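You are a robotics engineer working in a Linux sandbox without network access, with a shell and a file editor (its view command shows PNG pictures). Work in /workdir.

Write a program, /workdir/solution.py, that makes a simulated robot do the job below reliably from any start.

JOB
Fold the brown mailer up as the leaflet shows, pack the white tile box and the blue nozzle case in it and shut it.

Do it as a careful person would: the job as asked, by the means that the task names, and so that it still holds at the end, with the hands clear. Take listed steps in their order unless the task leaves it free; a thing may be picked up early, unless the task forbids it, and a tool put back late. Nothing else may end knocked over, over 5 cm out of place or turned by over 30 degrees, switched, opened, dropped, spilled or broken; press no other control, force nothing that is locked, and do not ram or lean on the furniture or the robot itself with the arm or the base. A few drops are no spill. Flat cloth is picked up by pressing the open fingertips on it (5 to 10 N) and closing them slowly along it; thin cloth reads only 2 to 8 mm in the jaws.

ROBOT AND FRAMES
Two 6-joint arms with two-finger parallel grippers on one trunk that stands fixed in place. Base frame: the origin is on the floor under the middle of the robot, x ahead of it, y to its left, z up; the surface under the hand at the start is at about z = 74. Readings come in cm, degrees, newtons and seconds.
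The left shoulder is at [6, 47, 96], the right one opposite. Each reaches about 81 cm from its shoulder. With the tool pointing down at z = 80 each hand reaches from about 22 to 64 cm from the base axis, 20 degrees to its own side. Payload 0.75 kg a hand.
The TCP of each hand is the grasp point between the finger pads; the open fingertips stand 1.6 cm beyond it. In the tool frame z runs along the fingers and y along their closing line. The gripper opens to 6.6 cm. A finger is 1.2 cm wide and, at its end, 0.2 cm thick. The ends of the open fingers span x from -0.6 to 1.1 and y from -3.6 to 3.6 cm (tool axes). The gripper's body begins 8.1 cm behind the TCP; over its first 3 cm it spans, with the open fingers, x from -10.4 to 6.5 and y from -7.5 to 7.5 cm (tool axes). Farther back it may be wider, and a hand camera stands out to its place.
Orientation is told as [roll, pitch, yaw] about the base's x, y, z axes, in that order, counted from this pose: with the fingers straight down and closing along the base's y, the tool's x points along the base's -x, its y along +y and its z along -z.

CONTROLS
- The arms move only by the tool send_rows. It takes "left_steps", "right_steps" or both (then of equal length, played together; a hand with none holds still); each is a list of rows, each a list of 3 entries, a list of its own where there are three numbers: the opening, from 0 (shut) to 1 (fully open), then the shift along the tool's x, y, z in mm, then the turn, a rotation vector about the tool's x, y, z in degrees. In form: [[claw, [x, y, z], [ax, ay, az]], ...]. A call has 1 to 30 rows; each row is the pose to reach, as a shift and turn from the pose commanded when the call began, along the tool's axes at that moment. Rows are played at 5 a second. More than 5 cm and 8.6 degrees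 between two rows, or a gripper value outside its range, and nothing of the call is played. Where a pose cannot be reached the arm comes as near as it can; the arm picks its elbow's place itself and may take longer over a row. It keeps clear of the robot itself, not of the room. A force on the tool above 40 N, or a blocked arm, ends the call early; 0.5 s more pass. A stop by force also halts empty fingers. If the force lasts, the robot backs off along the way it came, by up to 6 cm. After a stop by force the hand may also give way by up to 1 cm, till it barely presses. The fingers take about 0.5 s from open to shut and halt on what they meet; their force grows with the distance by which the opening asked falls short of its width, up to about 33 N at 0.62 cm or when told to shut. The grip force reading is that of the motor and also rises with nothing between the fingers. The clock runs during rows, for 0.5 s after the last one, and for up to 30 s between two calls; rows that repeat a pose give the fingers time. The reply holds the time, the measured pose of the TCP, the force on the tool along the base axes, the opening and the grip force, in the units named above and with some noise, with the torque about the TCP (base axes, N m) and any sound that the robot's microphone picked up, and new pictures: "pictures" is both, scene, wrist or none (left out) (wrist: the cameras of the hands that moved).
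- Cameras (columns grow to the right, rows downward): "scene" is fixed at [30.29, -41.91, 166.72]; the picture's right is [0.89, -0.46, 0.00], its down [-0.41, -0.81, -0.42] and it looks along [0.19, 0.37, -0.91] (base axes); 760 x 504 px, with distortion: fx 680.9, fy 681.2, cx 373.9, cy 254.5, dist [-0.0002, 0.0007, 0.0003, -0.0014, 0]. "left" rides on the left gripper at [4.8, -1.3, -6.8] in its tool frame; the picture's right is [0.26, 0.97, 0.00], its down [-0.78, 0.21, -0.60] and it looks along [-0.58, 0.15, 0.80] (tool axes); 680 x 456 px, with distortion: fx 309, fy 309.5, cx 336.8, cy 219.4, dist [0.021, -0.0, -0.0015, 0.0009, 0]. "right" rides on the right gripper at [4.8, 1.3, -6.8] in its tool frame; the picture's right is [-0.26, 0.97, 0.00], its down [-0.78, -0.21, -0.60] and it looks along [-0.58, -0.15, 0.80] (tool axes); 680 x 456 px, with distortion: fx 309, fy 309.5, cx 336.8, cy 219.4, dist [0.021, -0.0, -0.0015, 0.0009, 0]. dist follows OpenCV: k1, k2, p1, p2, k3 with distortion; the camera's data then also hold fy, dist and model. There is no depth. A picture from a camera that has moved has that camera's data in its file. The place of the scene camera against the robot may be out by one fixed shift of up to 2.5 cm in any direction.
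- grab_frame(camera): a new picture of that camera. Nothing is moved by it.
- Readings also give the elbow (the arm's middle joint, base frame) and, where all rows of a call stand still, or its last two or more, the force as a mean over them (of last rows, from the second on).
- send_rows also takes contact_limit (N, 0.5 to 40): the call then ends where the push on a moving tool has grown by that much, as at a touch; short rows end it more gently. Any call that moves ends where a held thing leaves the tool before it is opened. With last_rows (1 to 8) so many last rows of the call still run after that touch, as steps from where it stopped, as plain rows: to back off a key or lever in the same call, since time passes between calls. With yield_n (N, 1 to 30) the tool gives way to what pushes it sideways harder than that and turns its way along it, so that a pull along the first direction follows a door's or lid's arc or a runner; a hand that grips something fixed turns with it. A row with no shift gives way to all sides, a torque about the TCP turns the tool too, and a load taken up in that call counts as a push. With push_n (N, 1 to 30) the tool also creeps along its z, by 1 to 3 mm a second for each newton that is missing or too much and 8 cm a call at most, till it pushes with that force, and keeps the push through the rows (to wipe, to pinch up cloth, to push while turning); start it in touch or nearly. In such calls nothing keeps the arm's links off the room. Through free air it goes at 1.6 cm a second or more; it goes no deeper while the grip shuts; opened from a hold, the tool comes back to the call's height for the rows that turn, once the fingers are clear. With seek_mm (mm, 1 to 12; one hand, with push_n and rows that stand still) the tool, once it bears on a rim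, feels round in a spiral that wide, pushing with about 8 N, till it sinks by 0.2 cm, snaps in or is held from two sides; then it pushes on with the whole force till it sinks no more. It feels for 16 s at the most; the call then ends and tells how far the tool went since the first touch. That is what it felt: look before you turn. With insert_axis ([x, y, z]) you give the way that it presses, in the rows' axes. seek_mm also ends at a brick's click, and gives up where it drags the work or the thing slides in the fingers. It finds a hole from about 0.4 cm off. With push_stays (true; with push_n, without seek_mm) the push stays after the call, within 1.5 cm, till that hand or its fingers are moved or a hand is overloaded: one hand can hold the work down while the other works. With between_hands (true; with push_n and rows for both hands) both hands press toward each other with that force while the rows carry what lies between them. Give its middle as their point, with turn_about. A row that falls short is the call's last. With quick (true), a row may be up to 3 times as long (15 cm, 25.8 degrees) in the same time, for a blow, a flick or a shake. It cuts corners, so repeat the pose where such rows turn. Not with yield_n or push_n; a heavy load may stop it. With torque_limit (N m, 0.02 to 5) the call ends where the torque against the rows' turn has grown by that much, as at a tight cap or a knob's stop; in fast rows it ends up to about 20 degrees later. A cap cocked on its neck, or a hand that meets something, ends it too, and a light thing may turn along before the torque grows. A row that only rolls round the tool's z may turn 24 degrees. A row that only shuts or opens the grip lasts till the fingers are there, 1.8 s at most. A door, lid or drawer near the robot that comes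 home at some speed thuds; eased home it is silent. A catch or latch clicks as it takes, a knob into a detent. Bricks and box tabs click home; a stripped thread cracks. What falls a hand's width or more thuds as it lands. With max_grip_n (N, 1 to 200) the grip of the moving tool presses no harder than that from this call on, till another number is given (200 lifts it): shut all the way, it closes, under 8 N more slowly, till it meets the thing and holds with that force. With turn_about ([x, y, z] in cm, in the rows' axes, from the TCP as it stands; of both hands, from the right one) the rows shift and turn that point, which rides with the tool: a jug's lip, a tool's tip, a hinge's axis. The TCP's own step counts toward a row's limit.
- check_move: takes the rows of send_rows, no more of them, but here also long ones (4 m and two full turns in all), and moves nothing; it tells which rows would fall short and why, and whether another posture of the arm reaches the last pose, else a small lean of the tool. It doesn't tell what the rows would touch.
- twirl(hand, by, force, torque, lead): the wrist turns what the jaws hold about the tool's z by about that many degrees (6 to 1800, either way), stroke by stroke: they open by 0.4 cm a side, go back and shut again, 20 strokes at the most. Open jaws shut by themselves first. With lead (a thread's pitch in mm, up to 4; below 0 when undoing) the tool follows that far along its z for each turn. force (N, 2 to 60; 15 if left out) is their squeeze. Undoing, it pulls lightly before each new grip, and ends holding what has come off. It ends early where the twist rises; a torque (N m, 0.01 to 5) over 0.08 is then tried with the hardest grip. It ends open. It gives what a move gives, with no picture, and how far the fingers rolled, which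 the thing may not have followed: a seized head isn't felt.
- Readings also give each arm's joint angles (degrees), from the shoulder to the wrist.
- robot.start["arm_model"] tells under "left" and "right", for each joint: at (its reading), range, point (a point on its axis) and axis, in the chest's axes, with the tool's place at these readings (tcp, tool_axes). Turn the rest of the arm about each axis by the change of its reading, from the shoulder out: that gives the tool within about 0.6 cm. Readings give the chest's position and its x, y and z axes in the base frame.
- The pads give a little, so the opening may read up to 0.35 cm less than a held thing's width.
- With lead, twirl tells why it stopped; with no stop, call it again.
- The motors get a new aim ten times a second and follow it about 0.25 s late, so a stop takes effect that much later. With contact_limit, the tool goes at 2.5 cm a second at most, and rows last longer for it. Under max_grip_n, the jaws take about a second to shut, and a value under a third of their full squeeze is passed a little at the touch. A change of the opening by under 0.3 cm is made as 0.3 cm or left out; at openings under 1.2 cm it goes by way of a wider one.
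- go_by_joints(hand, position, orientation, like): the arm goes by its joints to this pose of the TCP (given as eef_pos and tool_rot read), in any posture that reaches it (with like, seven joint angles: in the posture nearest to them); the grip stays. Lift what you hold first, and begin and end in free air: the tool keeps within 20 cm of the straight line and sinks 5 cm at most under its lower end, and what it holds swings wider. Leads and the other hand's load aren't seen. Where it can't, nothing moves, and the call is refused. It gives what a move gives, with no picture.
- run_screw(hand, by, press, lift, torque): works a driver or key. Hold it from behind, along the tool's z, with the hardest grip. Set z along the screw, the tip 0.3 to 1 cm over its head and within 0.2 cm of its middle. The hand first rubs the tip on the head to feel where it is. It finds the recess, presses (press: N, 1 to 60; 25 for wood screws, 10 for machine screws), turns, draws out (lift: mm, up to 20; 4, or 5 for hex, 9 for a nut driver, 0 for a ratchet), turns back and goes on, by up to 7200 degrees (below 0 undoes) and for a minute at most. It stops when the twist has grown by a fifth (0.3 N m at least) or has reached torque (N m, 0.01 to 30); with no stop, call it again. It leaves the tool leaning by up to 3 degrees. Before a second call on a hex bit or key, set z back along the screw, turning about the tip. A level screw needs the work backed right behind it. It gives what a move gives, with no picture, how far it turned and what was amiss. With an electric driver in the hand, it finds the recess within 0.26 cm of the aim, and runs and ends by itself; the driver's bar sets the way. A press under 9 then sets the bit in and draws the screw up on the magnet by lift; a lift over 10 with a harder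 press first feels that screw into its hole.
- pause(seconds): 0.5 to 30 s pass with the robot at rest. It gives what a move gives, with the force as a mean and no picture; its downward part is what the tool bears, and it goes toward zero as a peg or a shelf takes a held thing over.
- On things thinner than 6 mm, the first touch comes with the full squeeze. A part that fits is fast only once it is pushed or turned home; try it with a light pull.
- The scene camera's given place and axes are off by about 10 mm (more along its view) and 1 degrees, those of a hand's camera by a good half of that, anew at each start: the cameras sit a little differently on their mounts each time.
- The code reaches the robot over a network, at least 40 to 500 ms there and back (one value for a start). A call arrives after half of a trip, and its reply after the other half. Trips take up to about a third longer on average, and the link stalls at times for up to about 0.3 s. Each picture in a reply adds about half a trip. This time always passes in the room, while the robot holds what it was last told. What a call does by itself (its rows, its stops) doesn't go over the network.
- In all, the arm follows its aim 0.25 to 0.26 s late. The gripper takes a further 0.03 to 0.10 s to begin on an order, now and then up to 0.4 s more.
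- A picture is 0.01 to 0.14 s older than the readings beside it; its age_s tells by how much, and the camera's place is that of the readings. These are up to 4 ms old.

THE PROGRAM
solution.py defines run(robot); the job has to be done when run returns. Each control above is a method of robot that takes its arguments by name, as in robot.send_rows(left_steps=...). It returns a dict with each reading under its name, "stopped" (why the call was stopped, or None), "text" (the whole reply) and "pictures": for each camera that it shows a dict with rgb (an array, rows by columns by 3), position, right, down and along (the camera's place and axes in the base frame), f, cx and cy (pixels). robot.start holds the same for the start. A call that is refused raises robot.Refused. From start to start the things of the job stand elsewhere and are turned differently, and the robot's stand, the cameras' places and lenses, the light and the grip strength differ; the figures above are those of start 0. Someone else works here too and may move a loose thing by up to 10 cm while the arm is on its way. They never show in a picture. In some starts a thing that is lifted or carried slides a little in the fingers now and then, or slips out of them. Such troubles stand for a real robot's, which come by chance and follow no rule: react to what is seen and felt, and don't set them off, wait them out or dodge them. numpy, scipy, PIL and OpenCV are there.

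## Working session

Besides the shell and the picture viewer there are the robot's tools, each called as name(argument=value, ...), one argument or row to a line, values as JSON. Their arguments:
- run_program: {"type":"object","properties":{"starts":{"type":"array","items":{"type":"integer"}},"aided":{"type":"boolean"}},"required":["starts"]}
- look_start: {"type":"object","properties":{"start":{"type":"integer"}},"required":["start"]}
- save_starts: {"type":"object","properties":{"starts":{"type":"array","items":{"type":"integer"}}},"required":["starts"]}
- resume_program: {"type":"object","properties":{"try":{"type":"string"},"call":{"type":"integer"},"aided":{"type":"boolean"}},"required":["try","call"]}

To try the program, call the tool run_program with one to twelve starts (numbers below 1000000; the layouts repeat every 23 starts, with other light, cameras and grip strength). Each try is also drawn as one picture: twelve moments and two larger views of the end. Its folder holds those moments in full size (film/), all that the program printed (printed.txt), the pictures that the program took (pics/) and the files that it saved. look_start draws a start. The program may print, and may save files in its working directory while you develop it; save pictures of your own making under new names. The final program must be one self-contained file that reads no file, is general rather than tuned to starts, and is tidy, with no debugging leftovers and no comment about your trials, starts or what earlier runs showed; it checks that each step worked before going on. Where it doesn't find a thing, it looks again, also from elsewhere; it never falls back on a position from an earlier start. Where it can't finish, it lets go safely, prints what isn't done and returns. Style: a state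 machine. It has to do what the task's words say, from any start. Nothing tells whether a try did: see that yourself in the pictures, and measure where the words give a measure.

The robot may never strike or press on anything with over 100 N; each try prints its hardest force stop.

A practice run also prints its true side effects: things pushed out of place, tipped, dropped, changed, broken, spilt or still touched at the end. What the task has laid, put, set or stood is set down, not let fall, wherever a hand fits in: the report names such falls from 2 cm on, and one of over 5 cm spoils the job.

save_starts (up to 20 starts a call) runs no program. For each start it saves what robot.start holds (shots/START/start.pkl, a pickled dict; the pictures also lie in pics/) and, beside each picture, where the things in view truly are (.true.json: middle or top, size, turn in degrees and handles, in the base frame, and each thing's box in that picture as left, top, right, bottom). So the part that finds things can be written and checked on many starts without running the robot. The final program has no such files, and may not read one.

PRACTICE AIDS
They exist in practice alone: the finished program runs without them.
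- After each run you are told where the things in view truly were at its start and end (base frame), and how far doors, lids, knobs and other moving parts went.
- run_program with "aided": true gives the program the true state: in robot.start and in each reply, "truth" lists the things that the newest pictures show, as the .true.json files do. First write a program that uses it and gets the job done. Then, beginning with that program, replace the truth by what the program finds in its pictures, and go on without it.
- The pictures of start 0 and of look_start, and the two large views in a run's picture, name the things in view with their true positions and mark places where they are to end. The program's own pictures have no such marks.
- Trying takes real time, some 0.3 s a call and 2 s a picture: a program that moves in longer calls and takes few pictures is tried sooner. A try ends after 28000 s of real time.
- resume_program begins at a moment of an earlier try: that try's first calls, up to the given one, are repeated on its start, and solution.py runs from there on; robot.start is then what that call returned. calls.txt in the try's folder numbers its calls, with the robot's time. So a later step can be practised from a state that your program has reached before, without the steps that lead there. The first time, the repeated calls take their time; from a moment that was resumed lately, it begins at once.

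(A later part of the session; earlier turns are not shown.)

```bash
cd /workdir; cat src/c_vision.py src/d_cameras.py
```

```text
# ------------------------------------------------------------------ vision

CARD_WARMTH = .125


def disc(radius):
    return cv2.getStructuringElement(cv2.MORPH_ELLIPSE, (2 * int(radius) + 1,) * 2)


def grid(middle, reach, step, height):
    """Points of a level square, rows along x and columns along y."""
    span = np.arange(-round(reach / step), round(reach / step) + 1) * step
    x, y = np.meshgrid(middle[0] + span, middle[1] + span, indexing="ij")
    return np.stack([x, y, np.full_like(x, height)], -1)


class View:
    """A picture freed of distortion, sorted into card, table and neither, with its camera's pose."""

    def __init__(self, picture, position, axes, play):
        self.position, self.axes, self.play = position, axes, play
        self.focal, self.middle = vec(picture["f"], picture["fy"]), vec(picture["cx"], picture["cy"])
        lens = np.vstack([np.c_[np.diag(self.focal), self.middle], EZ])
        rgb = cv2.undistort(picture["rgb"], lens, np.array(picture["dist"], float))
        red, green, blue = cv2.split(cv2.GaussianBlur(rgb.astype(np.float32), (0, 0), .8))
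        total = red + green + blue + 20
        warmth, greenness = (red - blue) / total, (2 * green - red - blue) / total
        counts = np.histogram(warmth[total > 270], 50, (-.05, -.05 + 2 * CARD_WARMTH))[0]
        cast = -.05 + CARD_WARMTH * (np.argmax(np.convolve(counts[:25] + counts[25:], [1, 2, 1], "same")) + .5) / 25
        self.brown = (warmth - np.float32(cast)) / np.float32(CARD_WARMTH)
        neutral = (np.abs(self.brown) < .3) & (total > 270)
        lit = neutral | (np.abs(self.brown - 1) < .3)
        self.light = total / np.float32(np.percentile((total * (1 + .35 * self.brown))[lit], 85) if lit.any() else 500)
        self.green = greenness - np.float32(np.median(greenness[lit]) if lit.any() else 0)
        self.card = (self.brown > .5) & (self.light > .25)
        self.table = (np.abs(self.brown) < .3) & (self.light > .55)
        self.votes = self.card.astype(np.float32) - self.table
        self.edges, self.normals = self.trace()

    def trace(self):
        """Points on the border between card and table, and the border's outward normals."""
        card = cv2.morphologyEx(self.card.astype(np.uint8), cv2.MORPH_OPEN, disc(1))
        beside_table = cv2.dilate(cv2.erode(self.table.astype(np.uint8), disc(1)), disc(4))
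        rows, columns = np.nonzero((card > cv2.erode(card, disc(1))) & (beside_table > 0))
        smooth = cv2.GaussianBlur(self.brown, (0, 0), 1.2)
        slope = np.stack([cv2.Sobel(smooth, cv2.CV_32F, *order)[rows, columns] for order in ((1, 0), (0, 1))], 1)
        normals = -slope / (np.linalg.norm(slope, axis=1, keepdims=True) + 1e-9)
        points, across = np.c_[columns, rows], np.linspace(-2.5, 3.5, 13)
        if len(points):
            profile = self.sample(self.brown, points[:, None] + normals[:, None] * across[:, None])
            share = np.clip(profile / np.maximum(profile[:, :1], .6), 0, 1)
            points = points + normals * (across[0] + .5 * share.sum(1, keepdims=True) - .25)
        return points[::2], normals[::2]

    def moved(self, change):
        other = copy.copy(self)
        other.position, other.axes = self.position + change[:3], rot(change[3:]) @ self.axes
        return other

    def project(self, points):
        """Pixels and depths of points; what lies behind the camera falls outside the picture."""
        seen = (points - self.position) @ self.axes
        depth = seen[..., 2:]
        return np.where(depth > 1, seen[..., :2] / np.maximum(depth, 1) * self.focal + self.middle, -9), depth[..., 0]

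    @staticmethod
    def sample(image, pixels):
        return cv2.remap(image.astype(np.float32), pixels.astype(np.float32), None, cv2.INTER_LINEAR)

    def at(self, image, points):
        return self.sample(image, self.project(points)[0])

    def scale(self, point):
        """Pixels to the centimetre at a point."""
        return self.focal[0] / max(norm(point - self.position), 15)

    def silhouette(self, polygons):
        mask = np.zeros(self.card.shape, np.uint8)
        for polygon in polygons:
            seen = (polygon - self.position) @ self.axes
            if seen[:, 2].min() < 1:
                kept = []
                for a, b in zip(seen, np.roll(seen, -1, 0)):
                    if a[2] >= 1:
                        kept.append(a)
                    if (a[2] >= 1) != (b[2] >= 1):
                        kept.append(a + (b - a) * (1 - a[2]) / (b[2] - a[2]))
                seen = np.reshape(kept, (-1, 3))
            if len(seen):
                pixels = seen[:, :2] / seen[:, 2:] * self.focal + self.middle
                cv2.fillPoly(mask, [np.round(8 * pixels).astype(np.int32)], 1, shift=3)
        return mask


def sample_outlines():
    """Evenly spaced points on every panel's outline: panel number, point, direction and outward normal."""
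    samples = []
    for number, corners in enumerate(CORNERS):
        following = np.roll(corners, -1, 0)
        winding = np.sign(np.cross(corners, following)[:, 2].sum())
        for a, b in zip(corners, following):
            count = round(norm(b - a) / .3)
            samples += [(number, a + (b - a) * (i + .5) / count, unit(b - a), winding * np.cross(unit(b - a), EZ))
                        for i in range(count)]
    return [np.array(column) for column in zip(*samples)]


def lineage(name):
    return [name] + lineage(PANELS[name].parent) if name else []


CREASES = list(PANELS)[1:]
CORNERS = [np.array([(x, y, CARD / 2) for x, y in panel.outline]) for panel in PANELS.values()]
OWNER, POINTS, ALONG, OUTWARD = sample_outlines()
MOVED_BY = np.array([[crease in lineage(name) for crease in CREASES] for name in PANELS])


class Mailer:
    """What is known of the mailer: its pose, its crease angles and how uncertain each angle is."""

    def __init__(self, origin, yaw):
        self.origin, self.axes = origin, rot(yaw * EZ)
        self.angles = dict.fromkeys(CREASES, 0.0)
        self.doubt = dict.fromkeys(CREASES, .01)

    def __getitem__(self, crease):
        return self.angles[crease]

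    @property
    def yaw(self):
        return heading(self.axes[:, 0])

    def expect(self, crease, angle, doubt):
        self.angles[crease], self.doubt[crease] = angle, doubt

    def changed(self, change):
        """A copy that is shifted, turned and folded by this much."""
        other = copy.copy(self)
        other.origin, other.axes = self.origin + change[:3], rot(change[3:6]) @ self.axes
        other.angles = {crease: self[crease] + more for crease, more in zip(CREASES, change[6:])}
        return other

    def poses(self):
        return [(self.axes @ R, self.axes @ t + self.origin) for R, t in fold(self.angles).values()]

    def polygons(self):
        return [corners @ R.T + t for corners, (R, t) in zip(CORNERS, self.poses())]

    def cover(self, views):
        """Square centimetres of card less those of table that the model covers in the pictures."""
        polygons = self.polygons()
        return sum(view.votes[view.silhouette(polygons) > 0].sum() / view.scale(self.origin) ** 2 for view in views)

    def misfit(self, view):
        """Square centimetres of table that a picture shows well inside the model's outline."""
        scale = view.scale(self.origin)
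        inside = cv2.distanceTransform(view.silhouette(self.polygons()), cv2.DIST_L2, 3) / scale
        return np.sum(view.table & (inside > .5)) / scale ** 2

    def search(self, view, reach, turn):
        """Slide and turn the outline over a picture to where it fits best. Tells the share of it that is seen."""
        step, size = .5, 30
        ground = grid(self.origin, reach + size, step, self.origin[2])
        votes = view.at(view.votes, ground)
        fits = []
        for angle in np.arange(-turn, turn + 1, 3):
            shape = np.zeros((2 * round(size / step) + 1,) * 2, np.uint8)
            for polygon in self.changed(np.r_[ZERO, angle * EZ, np.zeros(len(CREASES))]).polygons():
                rays = polygon - view.position
                shadow = view.position + rays * (self.origin[2] - view.position[2]) / rays[:, 2:] - self.origin
                cv2.fillPoly(shape, [np.round(8 * (shadow[:, 1::-1] + size) / step).astype(np.int32)], 1, shift=3)
            scores = cv2.matchTemplate(votes, 2 * shape.astype(np.float32) - cv2.dilate(shape, disc(4)), cv2.TM_CCORR)
            place = np.unravel_index(scores.argmax(), scores.shape)
            fits.append((scores[place] / (2 * shape.sum()), angle, *(np.array(place) * step - reach)))
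        share, angle, x, y = max(fits)
        self.origin, self.axes = self.origin + vec(x, y, 0), rot(angle * EZ) @ self.axes
        return share

    def scan(self, views):
        """Try each uncertain crease over its likely range and keep the angle that explains the pictures best."""
        change = np.zeros(6 + len(CREASES))
        loose = [(6 + i, self.doubt[crease]) for i, crease in enumerate(CREASES) if self.doubt[crease] > 9]
        for index, doubt in loose * 2:
            def merit(more):
                change[index] = more
                return self.changed(change).cover(views) - (more / doubt) ** 2
            change[index] = max(np.linspace(-3, 3, 19) * doubt, key=merit)
        return change

    def residuals(self, view, gate):
        """How far the border in a picture lies from the model's outline, with slopes and weights."""
        poses = self.poses()
        R, t = (np.array(part)[OWNER] for part in zip(*poses))
        points, along, outward = (np.einsum("nij,nj->ni", R, v) for v in (POINTS, ALONG, OUTWARD))
        points += t
        normals = np.cross(points - view.position, along)
        normals *= np.sign(np.sum(normals * outward, 1, keepdims=True)) / np.linalg.norm(normals, axis=1, keepdims=True)
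        points += R[:, :, 2] * np.sign(np.sum(normals * R[:, :, 2], 1, keepdims=True)) * CARD / 2
        pixels, depth = view.project(points)
        free = view.at(1 - view.silhouette(self.polygons()), (points + .35 * normals)[None])[0] > .9
        shown = np.flatnonzero(free & (depth > 3))
        if not len(shown) or not len(view.edges):
            return np.zeros(0), np.zeros((0, 12 + len(CREASES))), np.zeros(0)
        flat = (normals[shown] @ view.axes)[:, :2]
        flat /= np.linalg.norm(flat, axis=1, keepdims=True) + 1e-9
        reach = (gate + .15) * view.scale(self.origin) + 1
        distance, nearest = cKDTree(np.c_[pixels[shown], flat * reach]).query(np.c_[view.edges, view.normals * reach])
        matched, i = distance < reach, shown[nearest[distance < reach]]
        P, n, size = points[i], normals[i], depth[i] / view.focal[0]
        rays = np.c_[(view.edges[matched] - view.middle) / view.focal, np.ones(len(i))] @ view.axes.T * depth[i, None]
        miss = np.sum(n * (P - view.position - rays), 1)
        creases = [np.cross(P - Q @ (panel.hinge + EZ * CARD / 2) - s, n) @ (Q @ np.cross(panel.out, EZ))
                   for panel, (Q, s) in list(zip(PANELS.values(), poses))[1:]]
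        slopes = np.c_[n, np.radians(np.cross(P - self.origin, n)), np.radians(creases).T * MOVED_BY[OWNER[i]],
                       -n, -np.radians(np.cross(rays, n))]
        noise = np.maximum(.04 + .3 * size, gate / 6)
        return miss, slopes, size / noise ** 2 / (1 + (3 * miss / gate) ** 2)

    def adjust(self, views, pose_doubt, start=None):
        """Fit pose, creases and cameras to the borders in the pictures. Gives their changes and the information."""
        own = 6 + len(CREASES)
        prior = np.concatenate([pose_doubt, list(self.doubt.values())] + [view.play for view in views]) ** -2.0
        change = np.zeros(len(prior))
        if start is not None:
            change[:own] = start
        for gate in (3, 2.2, 1.6, 1.2, .9, .7, .5, .4, .3, .3, .3):
            information, pull = np.diag(prior), -prior * change
            for k, view in enumerate(views):
                used = np.r_[:own, own + 6 * k:own + 6 * k + 6]
                miss, slopes, weights = self.changed(change).residuals(view.moved(change[used[own:]]), gate)
                information[np.ix_(used, used)] += slopes.T * weights @ slopes
                pull[used] -= slopes.T * weights @ miss
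            change += np.linalg.solve(information, pull)
        return change, information

    def observe(self, views, shift, turn):
        """The mailer as the pictures show it, if it has moved by about this shift and turn."""
        pose_doubt = vec(shift, shift, .03, .5, .5, turn)
        start = self.scan(views)
        if start.any():
            moved = self.adjust(views, pose_doubt, start)[0]
            start = np.r_[moved[:6], self.changed(np.r_[moved[:6], 0 * start[6:]]).scan(views)[6:]]
        change, information = self.adjust(views, pose_doubt, start)
        seen = self.changed(change)
        seen.doubt = dict(zip(CREASES, np.sqrt(np.diag(np.linalg.inv(information)))[6:]))
        seen.origin[2], seen.axes = self.origin[2], rot(seen.yaw * EZ)
        return seen


# ------------------------------------------------------------------ things

Thing = namedtuple("Thing", "name length width height")
Place = namedtuple("Place", "p yaw")
TILES, NOZZLES = Thing("tile box", 7, 4.5, 1.7), Thing("nozzle case", 6, 4, 1.8)


def find_thing(thing, view, middle, reach, base):
    """Places within reach of a point where the thing is seen lying at this height, nearest first.

    The tile box is known by the green stripe beside its print, the nozzle case by its label in a blue frame."""
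    step = .1 if reach > 15 else .05
    plane = grid(middle, reach + 4, step, base + thing.height)
    if thing is TILES:
        mark, size = view.at(view.green, plane) > .14, (7, .87)
    else:
        mark, size = view.at(view.brown, plane) < -1.1, (4.85, 2.85)
    outlines, nesting = cv2.findContours(mark.astype(np.uint8), cv2.RETR_CCOMP, cv2.CHAIN_APPROX_SIMPLE)
    places = []
    for i, outline in enumerate(outlines):
        a, b, c, d = plane[0, 0] * [1, 1, 0] + np.c_[cv2.boxPoints(cv2.minAreaRect(outline))[:, ::-1] * step, [0] * 4]
        long, short = sorted((b - a, c - b), key=norm, reverse=True)
        is_hole, filled = nesting[0, i, 3] >= 0, cv2.contourArea(outline) * step ** 2 > .6 * size[0] * size[1]
        if is_hole != (thing is NOZZLES) or not filled or max(abs(norm(long) - size[0]), abs(norm(short) - size[1])) > .6:
            continue
        p, along = (a + c) / 2 + base * EZ, unit(long)
        if thing is TILES:
            across = np.cross(EZ, along)
            band = p + thing.height * EZ + np.linspace(-2.8, 2.8, 57)[:, None, None] * along
            ink = [np.abs(np.diff(view.at(view.light, band + np.linspace(.9, 3.3, 13)[:, None] * s * across), axis=0))
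                   for s in (1, -1)]
            left, right = map(np.median, ink)
            if max(left, right) < 2 * min(left, right):
                continue
            p = p + across * (thing.width - size[1]) / 2 * np.sign(left - right)
        if norm((p - middle)[:2]) < reach:
            places.append(Place(p, heading(along)))
    return sorted(places, key=lambda place: norm(place.p - middle))


# ----------------------------------------------------------------- cameras

# A camera's pose as it follows from the flat blank, had that lain exactly where it was thought to lie.
Sighting = namedtuple("Sighting", "camera joints blank position axes weight")
ARM_DOUBT = np.r_[[1.5] * 3, [2.5] * 3, [.6] * 3, [.7] * 3, [.5] * 3, [.7] * 3]
SCENE_DOUBT = vec(1.3, 1.3, 1.8, 1, 1, 1)


def camera_pose(picture):
    axes = np.stack([picture[name] for name in ("right", "down", "along")], 1)
    return np.array(picture["position"], float), Rotation.from_matrix(axes).as_matrix()


class Cameras:
    """Takes views, and calibrates cameras and arms against the flat blank."""

    def __init__(self, rig):
        pictures = rig.robot.start["pictures"]
        self.rig = rig
        self.scene, self.scene_errors = camera_pose(pictures["scene"]), np.zeros(6)
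        self.mounts = {}
        for hand, arm in rig.arms.items():
            (p, R), (position, axes) = arm.chain(arm.measured)[:2], camera_pose(pictures[hand])
            self.mounts[hand] = R.T @ (position - p), R.T @ axes
        self.sightings, self.blanks = [], []

    def pose(self, camera, joints, errors=None):
        if camera == "scene":
            e = self.scene_errors if errors is None else errors
            return self.scene[0] + e[:3], rot(e[3:]) @ self.scene[1]
        arm, (shift, turn) = self.rig.arms[camera], self.mounts[camera]
        e = arm.errors if errors is None else errors
        p, R = arm.true_tcp(joints, e)
        return p + R @ (shift + e[6:9]), R @ rot(e[9:12]) @ turn

    def view(self, camera):
        picture = self.rig.call("grab_frame", camera=camera)["pictures"][camera]
        joints, play = None, vec(.02, .02, .02, .02, .02, .02)
        if camera != "scene":
            arm, (shift, turn), (position, axes) = self.rig.arms[camera], self.mounts[camera], camera_pose(picture)
            joints = arm.invert(position - axes @ turn.T @ shift, axes @ turn.T, arm.measured)[0]
            play = vec(.1, .1, .1, .3, .3, .3) * (1 + norm(arm.force) / 4)
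        view = View(picture, *self.pose(camera, joints), play)
        view.camera, view.joints = camera, joints
        return view

    def key(self, hand, R, target, distance):
        """The key from which a hand's camera sees a point just beyond the fingers."""
        shift, turn = self.mounts[hand]
        return Key(target - distance * R @ turn @ vec(0, -sin(10), cos(10)) + R @ (TIP * EZ - shift), R, 1)

    def start_series(self, mailer):
        """The sightings that follow are of the blank lying still about here."""
        self.blanks.append(vec(*mailer.origin[:2], mailer.yaw))

    def sight(self, view):
        """Note how a view shows the flat blank. Tells whether it does so well."""
        x, y, yaw = self.blanks[-1]
        blank = Mailer(vec(x, y, TABLE), yaw)
        share = blank.search(view, 7, 6)
        view.play = vec(3, 3, 3, 5, 5, 5)
        change, information = blank.adjust([view], np.full(6, 1e-3))
        view = view.moved(change[-6:])
        if share < .15 or blank.misfit(view) > 5:
            return False
        floor = vec(.05, .05, .05, .15, .15, .15) * (.1 if view.camera == "scene" else 1)
        spread = np.linalg.inv(information)[-6:, -6:] + np.diag(floor ** 2)
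        weight = np.linalg.cholesky(np.linalg.inv(spread)).T @ np.kron(np.eye(2), blank.axes)
        self.sightings.append(Sighting(view.camera, view.joints, len(self.blanks) - 1,
                                       blank.axes.T @ (view.position - blank.origin), blank.axes.T @ view.axes, weight))
        return True

    def calibrate(self):
        """Fit the errors of arms and cameras and the blank's poses to all sightings. Gives the blank as it lies."""
        parts = {"left": slice(0, 18), "right": slice(18, 36), "scene": slice(36, 42)}
        doubt = np.r_[ARM_DOUBT, ARM_DOUBT, SCENE_DOUBT]

        def misses(x):
            rows = []
            for s in self.sightings:
                (p, R), blank = self.pose(s.camera, s.joints, x[parts[s.camera]]), x[42:].reshape(-1, 3)[s.blank]
                back = rot(-blank[2] * EZ)
                miss = s.weight @ np.r_[back @ (p - vec(*blank[:2], TABLE)) - s.position, rotvec(back @ R @ s.axes.T)]
                rows.append(miss)
            return np.array(rows)

        x = np.r_[self.rig.arms["left"].errors, self.rig.arms["right"].errors, self.scene_errors, np.ravel(self.blanks)]
        trust = np.ones((len(self.sightings), 1))
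        for _ in range(3):
            x = least_squares(lambda x: np.r_[np.ravel(misses(x) * trust), x[:42] / doubt], x, max_nfev=3).x
            trust = (1 + np.mean(misses(x) ** 2, 1, keepdims=True) / 3) ** -.5
        self.misses = misses(x)
        for hand, arm in self.rig.arms.items():
            arm.errors = x[parts[hand]]
        self.scene_errors, self.blanks = x[parts["scene"]], list(x[42:].reshape(-1, 3))
        return Mailer(vec(*self.blanks[-1][:2], TABLE), self.blanks[-1][2])


class TableMap:
    """How far points lie from the table's edge and from anything that stands on it, the job's things aside."""

    MIDDLE, REACH, STEP = vec(45, 0), 70, .5

    def __init__(self, scenes, blank, places):
        ground = grid(self.MIDDLE, self.REACH, self.STEP, TABLE)
        bare = scenes[0].at(cv2.dilate(scenes[0].silhouette(blank.polygons()), disc(4)), ground) > .5
        for view in scenes:
            even = cv2.morphologyEx(cv2.GaussianBlur(view.light, (0, 0), .7), cv2.MORPH_GRADIENT, disc(1)) < .05
            bare |= view.at(view.table & even, ground) > .7
        for place in places:
            bare |= np.linalg.norm(ground - place.p, axis=2) < 6
        bare = cv2.medianBlur(bare.astype(np.uint8), 3)
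        pieces = cv2.connectedComponents(cv2.morphologyEx(bare, cv2.MORPH_OPEN, disc(2.5 / self.STEP)))[1]
        table = (pieces == pieces[self.cells(blank.origin)]).astype(np.uint8)
        self.distance = self.STEP * (cv2.distanceTransform(table, cv2.DIST_L2, 3) - cv2.distanceTransform(1 - table, cv2.DIST_L2, 3))

    def cells(self, points):
        index = np.round((points[..., :2] - self.MIDDLE + self.REACH) / self.STEP).astype(int)
        return tuple(np.clip(index, 0, round(2 * self.REACH / self.STEP)).T)

    def __call__(self, points):
        return self.distance[self.cells(points)]
```

```bash
cd /workdir; cat src/e_bench.py
```

```text
# -------------------------------------------------------------------- keys
# Where a hand has to be to work on a panel, in the mailer's frame.

def leaning(angle, R):
    """Tool axes with the wrist swung toward the lid."""
    return rot(angle * EY) @ R


def wall_key(hand, angle=90, grip=0, press=0, height=3.7, tilt=0, y=4.8):
    """The fingers astride the front wall; a tilt raises the far side of the mailer."""
    s = SIDE[hand]
    edge, tilted = 8.33 * s * EY, rot(-s * tilt * EX)
    p = vec(-4.64, y * s, CARD / 2) + rot((angle - 90) * EY) @ (height * EZ)
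    return Key(edge + tilted @ (p - edge), tilted @ leaning(max(angle, 83) - 90, aim(hand, 0, 70, 180)), grip, -press * EZ)


def wing_pose(hand, back, lid, wing):
    return fold({"back": back, "lid": lid, hand + " wing": wing})[hand + " wing"]


def wing_key(hand, back, slope, wing, grip, force=ZERO, x=14.5, y=9):
    """The fingers astride a wing, from its tip. Slope is the lid's angle to the table."""
    R, t = wing_pose(hand, back, slope - back, wing)
    return Key(R @ vec(x, SIDE[hand] * y, CARD / 2) + t, tool(-SIDE[hand] * R[:, 1], -R[:, 0]), grip, force)


def flap_key(hand, outer, top, inner, elevation, grip, along, gap=.1):
    """The upper finger against the outside of an inner side wall."""
    s = SIDE[hand]
    angles = {hand + " outer": outer, hand + " top": top, hand + " inner": inner}
    p = spot(angles, hand + " inner", 0, s * (15.1 + along), -gap)[0]
    return finger_key(p, aim(hand, 0, elevation, -90), grip, vec(0, -s * sin(elevation), cos(elevation)))


def outer_key(hand, outer, elevation, grip, gap=.1):
    """The lower finger against an outer side wall."""
    s = SIDE[hand]
    p = spot({hand + " outer": outer}, hand + " outer", 0, s * 11.2, -gap)[0]
    return finger_key(p, aim(hand, 0, elevation, -90), grip, vec(0, s * sin(elevation), -cos(elevation)))


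def tuck_key(hand, lid, tuck, grip=0, force=ZERO, y=5.2):
    """The fingers astride the tuck flap, from its end."""
    R, t = fold({"back": 90, "lid": lid, "tuck": tuck})["tuck"]
    return pad_key(R @ vec(22.6, SIDE[hand] * y, CARD / 2) + t, tool(-SIDE[hand] * R[:, 1], R[:, 0]), grip, force)


def backstop_key(hand, gap=0, rise=0, push=0):
    """Two open fingers behind the back wall."""
    R = aim(hand, 0, 56, -90)
    R = rot(21 * R[:, 1] * np.sign(R[1, 1])) @ R
    return Key(vec(4.8 + gap, .6 * SIDE[hand], 4 + rise) - R[:, 0], R, .8, -push * EX)


def guide_key(hand, lid, tuck, lean, grip, gap=0, force=ZERO):
    """The open hand over the lid's edge with its front finger on the tuck flap."""
    p = spot({"back": 90, "lid": lid, "tuck": tuck}, "tuck", 23.9, .8 * SIDE[hand], -gap)[0]
    return finger_key(p + .2 * EZ, leaning(-lean, aim(hand, 0, 66, 180)), grip, -EX, force)


def guide_force(lid, tuck):
    """The force on the tuck flap that balances the springs of both creases."""
    tuck_moment, lid_moment = (.25 * m for m in (min(tuck - 48, .415 * tuck + 7), .415 * lid + 7))
    across = max(0, tuck_moment / 4.2)
    along = (across * (4.2 + 8.95 * cos(tuck)) - lid_moment) / (8.95 * sin(tuck))
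    a = lid + tuck
    return (across * vec(-cos(a), 0, -sin(a)) + along * vec(sin(a), 0, -cos(a))) * [.5, 1, .7]


def lid_key(hand, lid, lean, grip, press):
    """The open hand over the lid's edge with its rear finger on the lid."""
    p = spot({"back": 90, "lid": lid}, "lid", 14.85, .8 * SIDE[hand])[0]
    return finger_key(p + .2 * EZ, leaning(-lean, aim(hand, 0, 66, 180)), grip, EX, -press * EZ)


def thing_key(hand, place, height, grip, slant=0):
    """The fingers astride a thing, in the base frame. Coming down at a slant keeps it in the camera's view."""
    turn = rot((wrap(place.yaw + 40 * SIDE[hand], 180) - 40 * SIDE[hand]) * EZ)
    return pad_key(place.p + height * turn @ vec(-slant, 0, 1), turn @ leaning(-10, tool(-EZ, -EX)), grip)


# ------------------------------------------------------------------- bench

GRASP_HEIGHT = .4
SLANT = .36
# Where the hands wait, by turns, while the table is searched.
LOOKOUTS = ((28, 32), (44, 32), (34, 16))


class Bench(Rig):
    """Keeps track of the mailer and the things, and has the skills that several steps share."""

    def __init__(self, robot):
        super().__init__(robot)
        self.cameras = Cameras(self)
        self.mailer = None
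        self.places = {}
        self.loads = {}
        self.workplace = None
        self.holder = None
        self.grip_frame = None

    # Looking

    def adopt(self, mailer):
        self.mailer, self.origin, self.axes = mailer, mailer.origin, mailer.axes

    def look(self, *hands, shift=.6, turn=3):
        """Update the mailer from the scene camera and these hands' cameras. Tells how far it has moved."""
        views = [self.cameras.view(camera) for camera in ("scene", *hands)]
        known, creep = self.mailer, 3
        known.doubt = {crease: np.hypot(doubt, creep) if doubt > .1 else doubt for crease, doubt in known.doubt.items()}
        seen = known.observe(views, shift, turn)
        if max(map(seen.misfit, views)) > 6:
            moved = copy.copy(known)
            moved.search(views[0], 14, 30)
            moved.doubt = {crease: max(doubt, 12) if doubt > .1 else doubt for crease, doubt in known.doubt.items()}
            seen = max(seen, moved.observe(views, 1, 4), key=lambda mailer: mailer.cover(views))
        require(seen.misfit(views[0]) < 40, "the mailer does not look as it should")
        seen.doubt = {crease: np.clip(doubt, 1, 8) if known.doubt[crease] > .1 else .01 for crease, doubt in seen.doubt.items()}
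        self.adopt(seen)
        return norm(seen.origin - known.origin) + abs(wrap(seen.yaw - known.yaw)) / 6

    def vantage(self, hand):
        """The key from which a hand sees the mailer from the side."""
        return self.cameras.key(hand, aim(hand, 40, 52, -90), vec(3, 2 * SIDE[hand], 4), 29)

    def inspect(self, *hands):
        self.travel({hand: [self.vantage(hand)] for hand in hands})
        return self.look(*hands)

    def stand_back(self, x, y):
        self.travel({hand: [self.from_base(Key(vec(x, y * s, TABLE + 26), aim(hand, 0, 78, -90), 1))]
                     for hand, s in SIDE.items()})

    # Holding the mailer

    def pinch(self, hand, key, force=30):
        """Shut the fingers at a key, and make sure that there is card between them."""
        self.go({hand: [key]}, dwell=2, max_grip_n=force)
        require(self.arms[hand].width > .1, "the fingers missed the card")

    def press_base(self, hand, above):
        """Hold the mailer down with the shut fingertips, straight below a key."""
        key = above._replace(p=vec(*above.p[:2], CARD + max(0, -above.R[2, 0])))
        self.go({hand: [shifted(key, 3 * EZ)]}, step=3.5)
        self.go({hand: [shifted(key, .9 * EZ), key, key._replace(force=-13 * EZ)]}, step=1.2)

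    def braced(self, hand, keys):
        """Paths for both hands, with the other one bearing what this one pushes sideways."""
        still = self.key(OTHER[hand])
        return {hand: keys, OTHER[hand]: [still._replace(force=vec(*-.9 * key.force[:2], still.force[2])) for key in keys]}

    def held(self, *arguments, **options):
        """A wall key for the hand that holds the mailer, which goes by where it took hold."""
        key, (origin, axes) = wall_key(self.holder, *arguments, **options), self.grip_frame
        return self.from_base(key._replace(p=origin + axes @ key.p, R=axes @ key.R))

    def pinch_wall(self, hand, angle):
        self.pinch(hand, wall_key(hand, angle), 25)
        self.go({hand: [wall_key(hand, angle, press=4), wall_key(hand, press=10)]})
        self.mailer.expect("front", 90, 1)
        self.leave_wall()
        self.holder, self.grip_frame = hand, (self.origin, self.axes)

    def take_wall(self, hand):
        """Hold the mailer by its front wall with this hand alone, and slide it back if it has strayed."""
        if self.holder != hand:
            for _ in range(3):
                angle = np.clip(self.mailer["front"], 60, 90)
                self.travel({hand: [wall_key(hand, angle, .5, height=9.5)]})
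                if self.look() < 1:
                    break
            self.go({hand: [wall_key(hand, angle, .5, height=8), wall_key(hand, angle, .5), wall_key(hand, angle, .2)]}, step=1.5)
            self.pinch_wall(hand, angle)
        if self.strayed() > 2:
            origin, axes = self.grip_frame
            turn = self.workplace.axes @ self.axes.T
            self.go({hand: [self.held(press=1)]})
            self.grip_frame = self.workplace.origin + turn @ (origin - self.origin), turn @ axes
            self.go({hand: [self.held(press=1), self.held(press=10)]}, turn=3)
            self.adopt(self.mailer.changed(np.r_[self.workplace.origin - self.origin, rotvec(turn), np.zeros(len(CREASES))]))
            self.look()

    def leave_wall(self, angle=90):
        if self.holder:
            hand = self.holder
            self.go({hand: [self.held(angle), self.held(angle, .4)]}, dwell=2)
            self.go({hand: [self.held(angle, .4, height=8.5), self.held(angle, .4, height=10, y=10)]}, step=2)
            self.holder = None

    def strayed(self):
        return norm(self.origin - self.workplace.origin) + abs(wrap(self.mailer.yaw - self.workplace.yaw)) / 4

    def withdraw(self, hand):
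        """Let go of whatever a hand holds and draw it out the way its fingers point."""
        arm = self.arms[hand]
        arm.goal, arm.force = arm.measured.copy(), ZERO
        key = self.key(hand)._replace(grip=min(1, (arm.width + 1) / 6.6))
        back = -key.R[:, 2] * np.clip(20 - key.p[2], 0, 6)
        self.go({hand: [key]}, dwell=2)
        self.go({hand: [shifted(key, back), shifted(key, back + max(0, 12 - (key.p + back)[2]) * EZ)]}, step=1.5)

    # Handling the things

    def spot_thing(self, thing, cameras, middle, reach, base=TABLE):
        for camera in cameras:
            for place in find_thing(thing, self.cameras.view(camera), middle, reach, base):
                return place
        return None

    def find(self, *things):
        """Search the table for things, with the hands here and there."""
        self.places.update(dict.fromkeys(things))
        for lookout in LOOKOUTS:
            self.stand_back(*lookout)
            for view in map(self.cameras.view, ("scene", *SIDE)):
                for thing in things:
                    seen = [place for place in find_thing(thing, view, vec(42, 0, TABLE), 62, TABLE) if 15 < place.p[0] < 72]
                    self.places[thing] = self.places[thing] or next(iter(seen), None)
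                if all(map(self.places.get, things)):
                    return
        raise Trouble(" and ".join(f"the {thing.name}" for thing in things if not self.places[thing]) + " cannot be seen")

    def reaches(self, hand, place):
        return all(self.posture(hand, self.from_base(thing_key(hand, place, height, 1, SLANT))) is not None for height in (0, 12))

    def slide(self, hand, thing, by, R, floor=0):
        """Slide a thing with the fingertips on top of it; the shift and the tool's axes are in the base frame."""
        key = self.from_base(pad_key(vec(*self.places[thing].p[:2], TABLE + floor + thing.height), R))
        way = self.axes.T @ by
        pressed = key._replace(force=-4 * EZ + unit(way))
        self.places[thing] = None
        self.travel({hand: [shifted(key, 8 * EZ)]})
        self.go({hand: [shifted(key, 1.5 * EZ), key, pressed, shifted(pressed, way)]})
        self.lift(hand, 8 * EZ)

    def pull_nearer(self, hand, thing):
        """Slide a thing that lies too far off toward the shoulder."""
        p = self.places[thing].p
        away = (p - self.arms[hand].shoulder) * [1, 1, 0]
        for lean in (22, 32, 42):
            R = rot(heading(away) * EZ) @ leaning(-lean, tool(-EZ, -EX))
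            if self.posture(hand, self.from_base(Key(p + 10 * EZ, R, 0))) is not None:
                break
        self.slide(hand, thing, -unit(away) * max(3, norm(away) - 56), R)

    def pick(self, thing):
        """Take a thing by its long sides, looking again on the way down. Gives the hand that holds it."""
        for _ in range(5):
            if not self.places[thing]:
                self.find(thing)
            place = self.places[thing]
            hand = "left" if place.p[1] > self.workplace.origin[1] else "right"
            if not self.reaches(hand, place):
                self.pull_nearer(hand, thing)
                continue
            self.travel({hand: [self.from_base(thing_key(hand, place, 12, 1, SLANT))]})
            for height, drift in ((6, 3), (3.5, 1), (GRASP_HEIGHT, 1)):
                seen = self.places[thing] = self.spot_thing(thing, (hand, "scene"), place.p, 14)
                if not seen or norm(seen.p - place.p) > drift or not self.reaches(hand, seen):
                    self.lift(hand, max(0, 12 - self.key(hand).p[2]) * EZ)
                    break
                place = seen
                key = self.from_base(thing_key(hand, place, height, 1, SLANT * (height > 1)))
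                self.go({hand: [shifted(key, 2.5 * EZ), key]}, step=1.2 if height < 1 else 2)
                if height == 3.5:
                    self.settle(hand)
            else:
                self.places[thing], self.loads[hand] = None, (thing, place)
                require(self.at(hand)[2] < 1.2, f"a finger came down on the {thing.name}")
                self.go({hand: [key._replace(grip=0)]}, dwell=2, max_grip_n=12)
                self.check_grip(hand, thing)
                return hand
        raise Trouble(f"the {thing.name} could not be picked up")

    def put_back(self, hand):
        """If a hand still carries a thing, lower it where it was taken up."""
        if hand in self.loads:
            thing, place = self.loads.pop(hand)
            self.check_grip(hand, thing)
            key, goal = self.key(hand), self.from_base(thing_key(hand, place, GRASP_HEIGHT, 0))
            height = 8.5 if abs(key.p[1]) < 20 else key.p[2]
            self.go({hand: [k._replace(p=vec(*k.p[:2], height)) for k in (key, goal)] + [goal]}, step=1.2, dwell=1)

    def check_grip(self, hand, thing):
        require(abs(self.arms[hand].width - thing.width) < .6, f"the {thing.name} is not in the hand")

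    def set_down(self, hand, thing, key):
        """Lower a thing that hangs over its place, allowing for how it sits in the fingers."""
        self.check_grip(hand, thing)
        p, R = self.arms[hand].tip(self.arms[hand].measured)
        between = p + .45 * R[:, 0]
        seen = self.spot_thing(thing, (hand,), between, 3, between[2] - GRASP_HEIGHT)
        if seen:
            key = shifted(key, self.axes.T @ (between - seen.p) * [1, 1, 0])
        self.go({hand: [key._replace(p=vec(*key.p[:2], self.key(hand).p[2]))]})
        self.settle(hand)
        self.go({hand: [shifted(key, 1.5 * EZ)]}, step=1.5)
        self.go({hand: [key]}, step=.5, dwell=1)
        opened = key._replace(grip=(thing.width + .7) / 6.6)
        self.go({hand: [opened]}, dwell=2)
        del self.loads[hand]
        self.go({hand: [shifted(opened, 11 * EZ)]}, step=2)
```

```bash
cd /workdir; sed -n 1,380p src/f_job.py
```

```text
# --------------------------------------------------------------------- job

class State(Enum):
    """The steps of the job in their order; each says what it is to achieve."""
    SURVEY = "find the mailer and the things"
    CLEAR = "make room for the folding"
    CENTRE = "slide the blank between the hands"
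    CALIBRATE = "measure the hands against the blank"
    FRONT = "fold the front wall up"
    BACK = "fold the back wall up"
    RIGHT_EARS = "fold the right ears in"
    LEFT_EARS = "fold the left ears in"
    LEFT_SIDE = "fold and lock the left side wall"
    SQUARE = "set the back wall upright"
    RIGHT_SIDE = "fold and lock the right side wall"
    SEAT = "press both side walls home"
    PACK_TILES = "pack the tile box"
    PACK_NOZZLES = "pack the nozzle case"
    RIGHT_WING = "bend the lid's right wing"
    LEFT_WING = "bend the lid's left wing"
    TUCK = "bend the tuck flap"
    SHUT = "shut the lid"
    DONE = "leave the hands clear"


ATTEMPTS = 5
# The pose of the mailer that suits both arms best, and the room that the hands need low over the table around it.
BEST_X = 35.3
HANDS_ROOM = ((-4, 9, 35), (9, 21, 25))
# Azimuth, elevation and roll of the hand for the calibration pictures.
FIRST_VIEWS = ((0, 80, -90), (30, 55, -90), (0, 55, -140), (0, 35, 180), (0, 70, 180), (0, 85, 0))
SECOND_VIEWS = ((0, 85, -40), (0, 50, -90), (45, 50, -90), (40, 50, -150), (0, 20, 180), (0, 55, 150), (0, 70, 180))
# Places on the blank where a fingertip can drag it.
DRAG_POINTS = [(x, y * s) for x, y in ((0, 5), (0, 11.5), (0, 18), (7.7, 5.5), (15, 4), (22, 2)) for s in (1, -1)]


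class Job(Bench):
    """The state machine. A step raises Trouble where it has not worked, and is then tried anew."""

    def __init__(self, robot):
        super().__init__(robot)
        self.state = State.SURVEY
        self.attempts = Counter()
        self.clearance = None
        self.parked = {}

    def steps(self):
        """What each state does. A step may give the state to go to; else the next one follows."""
        return {
            State.SURVEY: self.survey,
            State.CLEAR: self.make_room,
            State.CENTRE: self.centre,
            State.CALIBRATE: self.refine_calibration,
            State.FRONT: lambda: self.raise_front("right"),
            State.BACK: lambda: self.raise_back("left"),
            State.RIGHT_EARS: lambda: self.fold_ears("right"),
            State.LEFT_EARS: lambda: self.fold_ears("left"),
            State.LEFT_SIDE: lambda: self.fold_side("left"),
            State.SQUARE: lambda: self.square_back("left"),
            State.RIGHT_SIDE: lambda: self.fold_side("right"),
            State.SEAT: self.seat_sides,
            State.PACK_TILES: lambda: self.pack(TILES, 2.5),
            State.PACK_NOZZLES: lambda: self.pack(NOZZLES, -2.9),
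            State.RIGHT_WING: lambda: self.fold_wing("right"),
            State.LEFT_WING: lambda: self.fold_wing("left"),
            State.TUCK: lambda: self.fold_tuck("left"),
            State.SHUT: lambda: self.shut("left"),
        }

    def run(self):
        order, steps = list(State), self.steps()
        while self.state is not State.DONE and self.attempts[self.state] < ATTEMPTS:
            self.attempts[self.state] += 1
            try:
                self.state = steps[self.state]() or order[order.index(self.state) + 1]
            except (Trouble, self.robot.Refused) as trouble:
                print(f"Could not {self.state.value}: {trouble}.")
                self.let_go()
        with suppress(Trouble, self.robot.Refused):
            self.stand_back(*LOOKOUTS[0])
        if self.state is State.DONE:
            print("The mailer is folded, packed and shut.")
        else:
            print("Not done: " + "; ".join(state.value for state in order[order.index(self.state):-1]) + ".")

    def let_go(self):
        """Free both hands, the holding one last, and see how the mailer has been left."""
        for hand in sorted(SIDE, key=lambda hand: hand == self.holder):
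            with suppress(Trouble, self.robot.Refused):
                self.put_back(hand)
            with suppress(Trouble, self.robot.Refused):
                self.withdraw(hand)
        self.holder = None
        if self.workplace:
            doubts = self.mailer.doubt
            doubts.update({crease: max(doubt, 15) for crease, doubt in doubts.items() if doubt > .1})
            with suppress(Trouble, self.robot.Refused):
                self.inspect(*SIDE)

    # Getting ready

    def survey(self):
        for lookout in LOOKOUTS:
            self.stand_back(*lookout)
            blank, scenes = Mailer(vec(36, 0, TABLE), 0), [self.cameras.view("scene")]
            if blank.search(scenes[0], 40, 180) > .4:
                break
        else:
            raise Trouble("the mailer is not to be seen")
        self.cameras.start_series(blank)
        self.cameras.sight(scenes[0])
        for hand, s in SIDE.items():
            middle = blank.origin + 4 * blank.axes[:, 0]
            target = vec(np.clip(middle[0], 38, 42), s * np.clip(s * middle[1] + 5, -10, 22), TABLE)
            for angles in FIRST_VIEWS:
                key = self.from_base(self.cameras.key(hand, aim(hand, *angles), target, 26))
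                if self.posture(hand, key) is not None:
                    self.travel({hand: [key]})
                    self.cameras.sight(self.cameras.view(hand))
            scenes.append(self.cameras.view("scene"))
            self.stand_back(*LOOKOUTS[hand == "right"])
        self.adopt(self.cameras.calibrate())
        scenes.append(self.cameras.view("scene"))
        for view in scenes:
            view.position, view.axes = scenes[-1].position, scenes[-1].axes
        self.find(TILES, NOZZLES)
        self.clearance = TableMap(scenes, self.mailer, self.places.values())
        self.workplace = self.choose_workplace()

    def choose_workplace(self):
        """The pose near the best one in which the base lies well on the table and the lid runs into nothing."""
        def cost(blank):
            base, *_, lid, tuck = blank.polygons()[:5]
            want = np.r_[3 - self.clearance(base), .5 - self.clearance(np.vstack([lid, tuck]))]
            return 2 * max(0, want.max()) + abs(blank.origin[1])

        return min((Mailer(vec(BEST_X, y, TABLE), 0) for y in range(-3, 2)), key=cost)

    def on_the_way(self, share):
        """The blank after this share of its way to the workplace."""
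        goal = self.workplace
        return Mailer(self.origin + share * (goal.origin - self.origin),
                      self.mailer.yaw + share * wrap(goal.yaw - self.mailer.yaw))

    def room_around(self, points):
        """How far points lie from where the blank will slide and the hands will work."""
        swept = np.vstack([POINTS[::3] @ blank.axes.T + blank.origin for blank in map(self.on_the_way, np.linspace(0, 1, 11))])
        x, y, _ = ((points - self.workplace.origin) @ self.workplace.axes).T
        return np.min([cKDTree(swept).query(points)[0]]
                      + [np.max([near - x, x - far, np.abs(y) - side], 0) for near, far, side in HANDS_ROOM], 0)

    def make_room(self):
        if not all(self.places.values()):
            self.find(TILES, NOZZLES)
        for _ in range(4):
            in_the_way = [thing for thing, place in self.places.items() if self.room_around(place.p[None])[0] < 4.5
                          and not (thing in self.parked and norm(place.p - self.parked[thing]) < 3)]
            if not in_the_way:
                return
            self.park(in_the_way[0])
            self.find(TILES, NOZZLES)
        raise Trouble("a thing keeps getting in the way")

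    def park(self, thing):
        """Move a thing to the nearest spot where it is out of the way."""
        hand = self.pick(thing)
        key, start = self.key(hand), self.loads[hand][1]
        spots = grid(vec(44, SIDE[hand] * 30), 30, 2, TABLE).reshape(-1, 3)
        room = np.min([self.room_around(spots) - 5.5, self.clearance(spots) - 5.5]
                      + [np.linalg.norm(spots - place.p, axis=1) - 12 for place in self.places.values() if place], 0)
        merit = 8 * np.minimum(room, 0) + np.minimum(room, 2) - np.linalg.norm(spots - start.p, axis=1) / 4
        places = (Place(p, -25 * SIDE[hand]) for p in spots[np.argsort(-merit)] if 28 < p[0] < 57)
        place = next(place for place in places if self.reaches(hand, place))
        goal = self.from_base(thing_key(hand, place, GRASP_HEIGHT, 0))
        self.go({hand: [shifted(key, 2.6 * EZ), shifted(goal, 2.6 * EZ)]}, step=1.5)
        self.set_down(hand, thing, goal)
        self.parked[thing] = place.p

    def plan_drag(self):
        """Where on the blank each hand presses, and what share of the way they can take it."""
        for share in (1, .6, .3):
            ends = [self.mailer, self.on_the_way(share)]
            usable = {hand: [point for point in DRAG_POINTS if all(self.can_drag(hand, blank, point) for blank in ends)]
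                      for hand in SIDE}

            def merit(pair):
                left, right = vec(*pair[0], 0), vec(*pair[1], 0)
                apart = min((blank.axes @ (left - right))[1] for blank in ends)
                return min(apart, 22) - .3 * norm((left + right) / 2 - 2 * EX) if apart > 12 else -np.inf

            pairs = [(left, right) for left in usable["left"] for right in usable["right"]]
            if pairs and max(map(merit, pairs)) > -np.inf:
                return dict(zip(SIDE, max(pairs, key=merit))), share
        raise Trouble("the hands cannot both reach the blank")

    def can_drag(self, hand, blank, point):
        p = blank.origin + blank.axes @ vec(*point, 0)
        return p[0] > 27 and self.posture(hand, self.drag_key(hand, blank, point, -2)) is not None

    def drag_key(self, hand, blank, point, height=0, force=ZERO):
        p = blank.origin + blank.axes @ vec(*point, CARD + height)
        return self.from_base(Key(p, aim(hand, 0, 68, 180), 0, force))

    def centre(self):
        for tolerance in (.8, .8, 1, 1.3, 1.6, 2, 2):
            if self.look(shift=1) > 3:
                return State.CLEAR
            if self.strayed() < tolerance:
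                return None
            points, share = self.plan_drag()
            self.travel({hand: [self.drag_key(hand, self.mailer, points[hand], 5)] for hand in SIDE})
            if self.look() > 1.5:
                return State.CLEAR
            self.go({hand: [self.drag_key(hand, self.mailer, points[hand], *down) for down in ((1,), (0,), (0, -6 * EZ))]
                     for hand in SIDE}, step=1.2)
            way, paths = [self.on_the_way(u) for u in np.linspace(0, share, 5)], {}
            for hand, point in points.items():
                paths[hand] = [self.drag_key(hand, b, point, 0, -6 * EZ + 2 * unit(
                    b.origin - a.origin + (b.axes - a.axes) @ vec(*point, 0))) for a, b in zip(way, way[1:])]
            self.go(paths, dwell=1)
            self.go({hand: [self.drag_key(hand, way[-1], points[hand], height) for height in (0, 5)] for hand in SIDE}, step=2)
            self.adopt(way[-1])
        raise Trouble("the blank does not stay where it is put")

    def refine_calibration(self):
        self.cameras.start_series(self.mailer)
        for angles in SECOND_VIEWS:
            self.travel({hand: [self.cameras.key(hand, aim(hand, *angles), vec(3, 11 * s, 0), 23)] for hand, s in SIDE.items()})
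            for hand in SIDE:
                self.cameras.sight(self.cameras.view(hand))
        self.travel({hand: [self.vantage(hand)] for hand in SIDE})
        for camera in ("scene", *SIDE):
            self.cameras.sight(self.cameras.view(camera))
        self.adopt(self.cameras.calibrate())

    # Front and back wall

    def raise_front(self, hand):
        """One hand holds the base down. The other lifts the wall's edge by friction, then gets under it."""
        other, s = OTHER[hand], SIDE[hand]
        prying = leaning(-10, aim(hand, 0, 70, 180))
        # Friction holds only while the blank stands still, so the first hold is in line with the push.
        in_line = Key(vec(1.6, 4.2 * s, 5), leaning(16, aim(other, 0, 56, 180)), 0)
        aside = Key(vec(.8, -.5 * s, 4), aim(other, 0, 65, 180), 0)
        over_edge = Key(vec(-7.5, 8 * s, 5 + 6 * sin(self.mailer["front"])), prying, 1)
        flat = self.mailer["front"] < 5
        self.travel({other: [in_line if flat else aside], hand: [over_edge]})
        require(self.look() < 1, "the blank has been moved")
        if flat:
            if self.strayed() > 2.5:
                return State.CENTRE
            self.press_base(other, in_line)
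            for depth in (-.1, .05, -.2):
                self.pry(hand, prying, 0, 33, depth)
                self.mailer.expect("front", 8, 6)
                self.look(hand)
                if self.mailer["front"] > 5:
                    break
            else:
                raise Trouble("its edge stays on the table")
            self.lift(other, 3 * EZ)
        self.press_base(other, aside)
        self.look(hand)
        self.pry(hand, prying, self.mailer["front"], 85)
        self.mailer.expect("front", 40, 25)
        self.go(self.braced(hand, [wall_key(hand, 86, .3, height=4.2), wall_key(hand, 88, .2)]), step=.4)
        self.pinch_wall(hand, 88)
        self.lift(other, vec(0, -5 * s, 7))
        return None

    def pry(self, hand, R, start, end, depth=0):
        """Swing the front wall up with one pad pressed against its edge; the finger is aimed this deep into the table."""
        hinge, length = vec(-4.64, 4.8 * SIDE[hand], 0), 6.06
        beyond = min(1.3, 1.3 * length * sin(start))

        def outward(angle):
            return vec(-cos(angle), 0, sin(angle))

        def force(angle):
            lift = np.clip((angle - start - 4) / 4, 0, 2.5)
            return -np.interp(angle, (15, 60), (7, 3.2)) * outward(angle) + lift * outward(angle + 90)

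        def key(angle, gap=0, rise=0, push=ZERO, grip=1):
            at = finger_key(hinge + length * outward(angle) + beyond * R[:, 2] + vec(-gap, 0, rise), R, grip, -EX, push)
            return shifted(at, max(0, finger_key(rise * EZ, R, grip, -EX).p[2] - at.p[2]) * EZ)

        self.go({hand: [key(start, .8, 2.5), key(start, .6, 1)]}, step=2)
        self.settle(hand)
        self.go({hand: [key(start, .5, rise) for rise in (.6, .3, -depth)]})
        self.go(self.braced(hand, [key(start, gap, -depth) for gap in (.25, 0)]
                            + [key(start, 0, -depth, share * force(start)) for share in (.25, .5, .75, 1)]))
        angles = [angle for angle in start + np.degrees(np.r_[.15:1.1:.15, 1.3:9:.3] / length) if angle <= max(end, start + 2)]
        self.go(self.braced(hand, [key(a, push=force(a), grip=np.interp(a, (50, 85), (1, .5))) for a in angles]))
        if end < 80:
            last = angles[-1]
            self.go(self.braced(hand, [key(last, push=force(last) / 2), key(last), key(last, .5), key(last, 1.2)]))

    def wing_state(self, hand):
        return self.mailer["back"], self.mailer["back"] + self.mailer["lid"], self.mailer[hand + " wing"]

    def take_wing(self, hand, back, slope, wing):
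        """Pinch a wing that stands off the table, tilting it to this angle. Tells where on it the fingers are."""
        def key(grip, y=9):
            return wing_key(hand, *self.wing_state(hand), grip, y=y)._replace(R=wing_key(hand, back, slope, wing, 0).R)

        self.travel({hand: [shifted(key(.6, 15), 2 * EZ)]})
        self.go({hand: [key(.6, 13.5), key(.6), key(.2)]}, step=1.5)
        self.pinch(hand, wing_key(hand, back, slope, wing, 0))
        return self.grip_on_wing(hand, back, slope, wing)

    def grip_on_wing(self, hand, back, slope, wing):
        R, t = wing_pose(hand, back, slope - back, wing)
        x, y, _ = R.T @ (self.at(hand) - t)
        return {"x": x, "y": abs(y)}

    def raise_back(self, hand):
        """Draw the back wall well past upright by a wing of the lid, so that it stays up."""
        other, s = OTHER[hand], SIDE[hand]
        pressing = Key(vec(-2.7, 1.5 * s, 8), leaning(-10, aim(other, 0, 68, 180)), 0)
        flat = self.mailer["back"] < 12
        if flat:
            under = [finger_key(vec(15, s * y, z), wing_key(hand, 0, 0, 42, 0).R, .5, -EZ)
                     for y, z in ((14.5, 5), (14, .7), (10.3, .7))]
            self.take_wall(other)
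            self.travel({hand: under[:2]})
            self.slip_under(hand, under[2], 10)
            self.go({other: [self.held(100, press=6), self.held(130, press=6)]}, dwell=1)
            self.go({other: [self.held(90, press=4), self.held(72), self.held(72, .35)]}, dwell=1)
            self.go({other: [self.held(72, .35, height=8), pressing]}, step=2)
            self.holder = None
            self.mailer.expect("front", 68, 4)
            self.mailer.expect(hand + " wing", 8, 4)
            self.mailer.expect("back", 2, 2)
            self.mailer.expect("lid", 0, 2)
            self.look()
        else:
            self.travel({other: [shifted(pressing, 2 * EZ)]})
        self.press_base(other, pressing)
        start = self.mailer["back"]
        if flat:
            self.go({hand: [wing_key(hand, 3, 3, 38, .4, x=13.8, y=8.2)]})
            self.pinch(hand, wing_key(hand, 3, 3, 38, 0, x=13.8, y=8.2), 33)
            grip = self.grip_on_wing(hand, 1, 3, 38)
        else:
            grip = self.take_wing(hand, *self.wing_state(hand)[:2], 34)

        def path(back):
            along, across = vec(cos(back), 0, sin(back)), vec(-sin(back), 0, cos(back))
            force = -np.interp(back, (6, 30), (0, 2.5)) * along + np.interp(back, (3, 15, 40, 65, 110, 150), (0, 2, 2.5, 3.8, 4.2, 6)) * across
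            slope = np.interp(back, (0, 25, 45, 70, 120, 158), (0, 24, 34, 36, 44, 56))
            return wing_key(hand, back, slope, np.interp(back, (6, 45, 110, 158), (38, 30, 27, 30)), 0, force, **grip)

        for crease, angle, doubt in (("back", 45, 20), ("lid", -30, 15), (hand + " wing", 17, 5)):
            self.mailer.expect(crease, angle, doubt)
        self.follow(hand, path, [angle for angle in (18, 35, 50, 65, 82, 99, 116, 136, 157) if angle > start + 5])
        rest = wing_key(hand, 80, 34, 25, 0, **grip)
        easing = [wing_key(hand, 125, 46, 27, 0, -2 * EZ, **grip), wing_key(hand, 100, 38, 25, 0, -EZ, **grip)]
        self.go(self.braced(hand, easing + [rest, rest._replace(grip=.4)]), step=1)
        self.go({hand: [wing_key(hand, 80, 34, 25, .4, x=13.8, y=14)]}, step=2)
        self.lift(other, 8 * EZ)
        self.mailer.expect("back", 68, 12)
        self.mailer.expect("lid", -44, 8)
        self.inspect(*SIDE)
        require(self.mailer["back"] > 56, "it has sprung back")

    def slip_under(self, hand, key, tilt):
        """The holding hand tips the mailer, so that the other can get a finger under its far side."""
        self.go({self.holder: [self.held(), self.held(tilt=tilt)]}, turn=3)
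        self.go({hand: [key]})
        self.go({self.holder: [self.held(), self.held(88, press=13)]}, turn=3)

    def follow(self, hand, path, marks):
        """Go along a path from mark to mark, pushing the harder the more the hand trails."""
        push = 0
        for mark in marks:
            key, ahead = path(mark), unit(path(mark + .5).p - path(mark - .5).p)
            for _ in range(3):
                self.go(self.braced(hand, [key._replace(force=key.force + push * ahead)]), step=.6)
```

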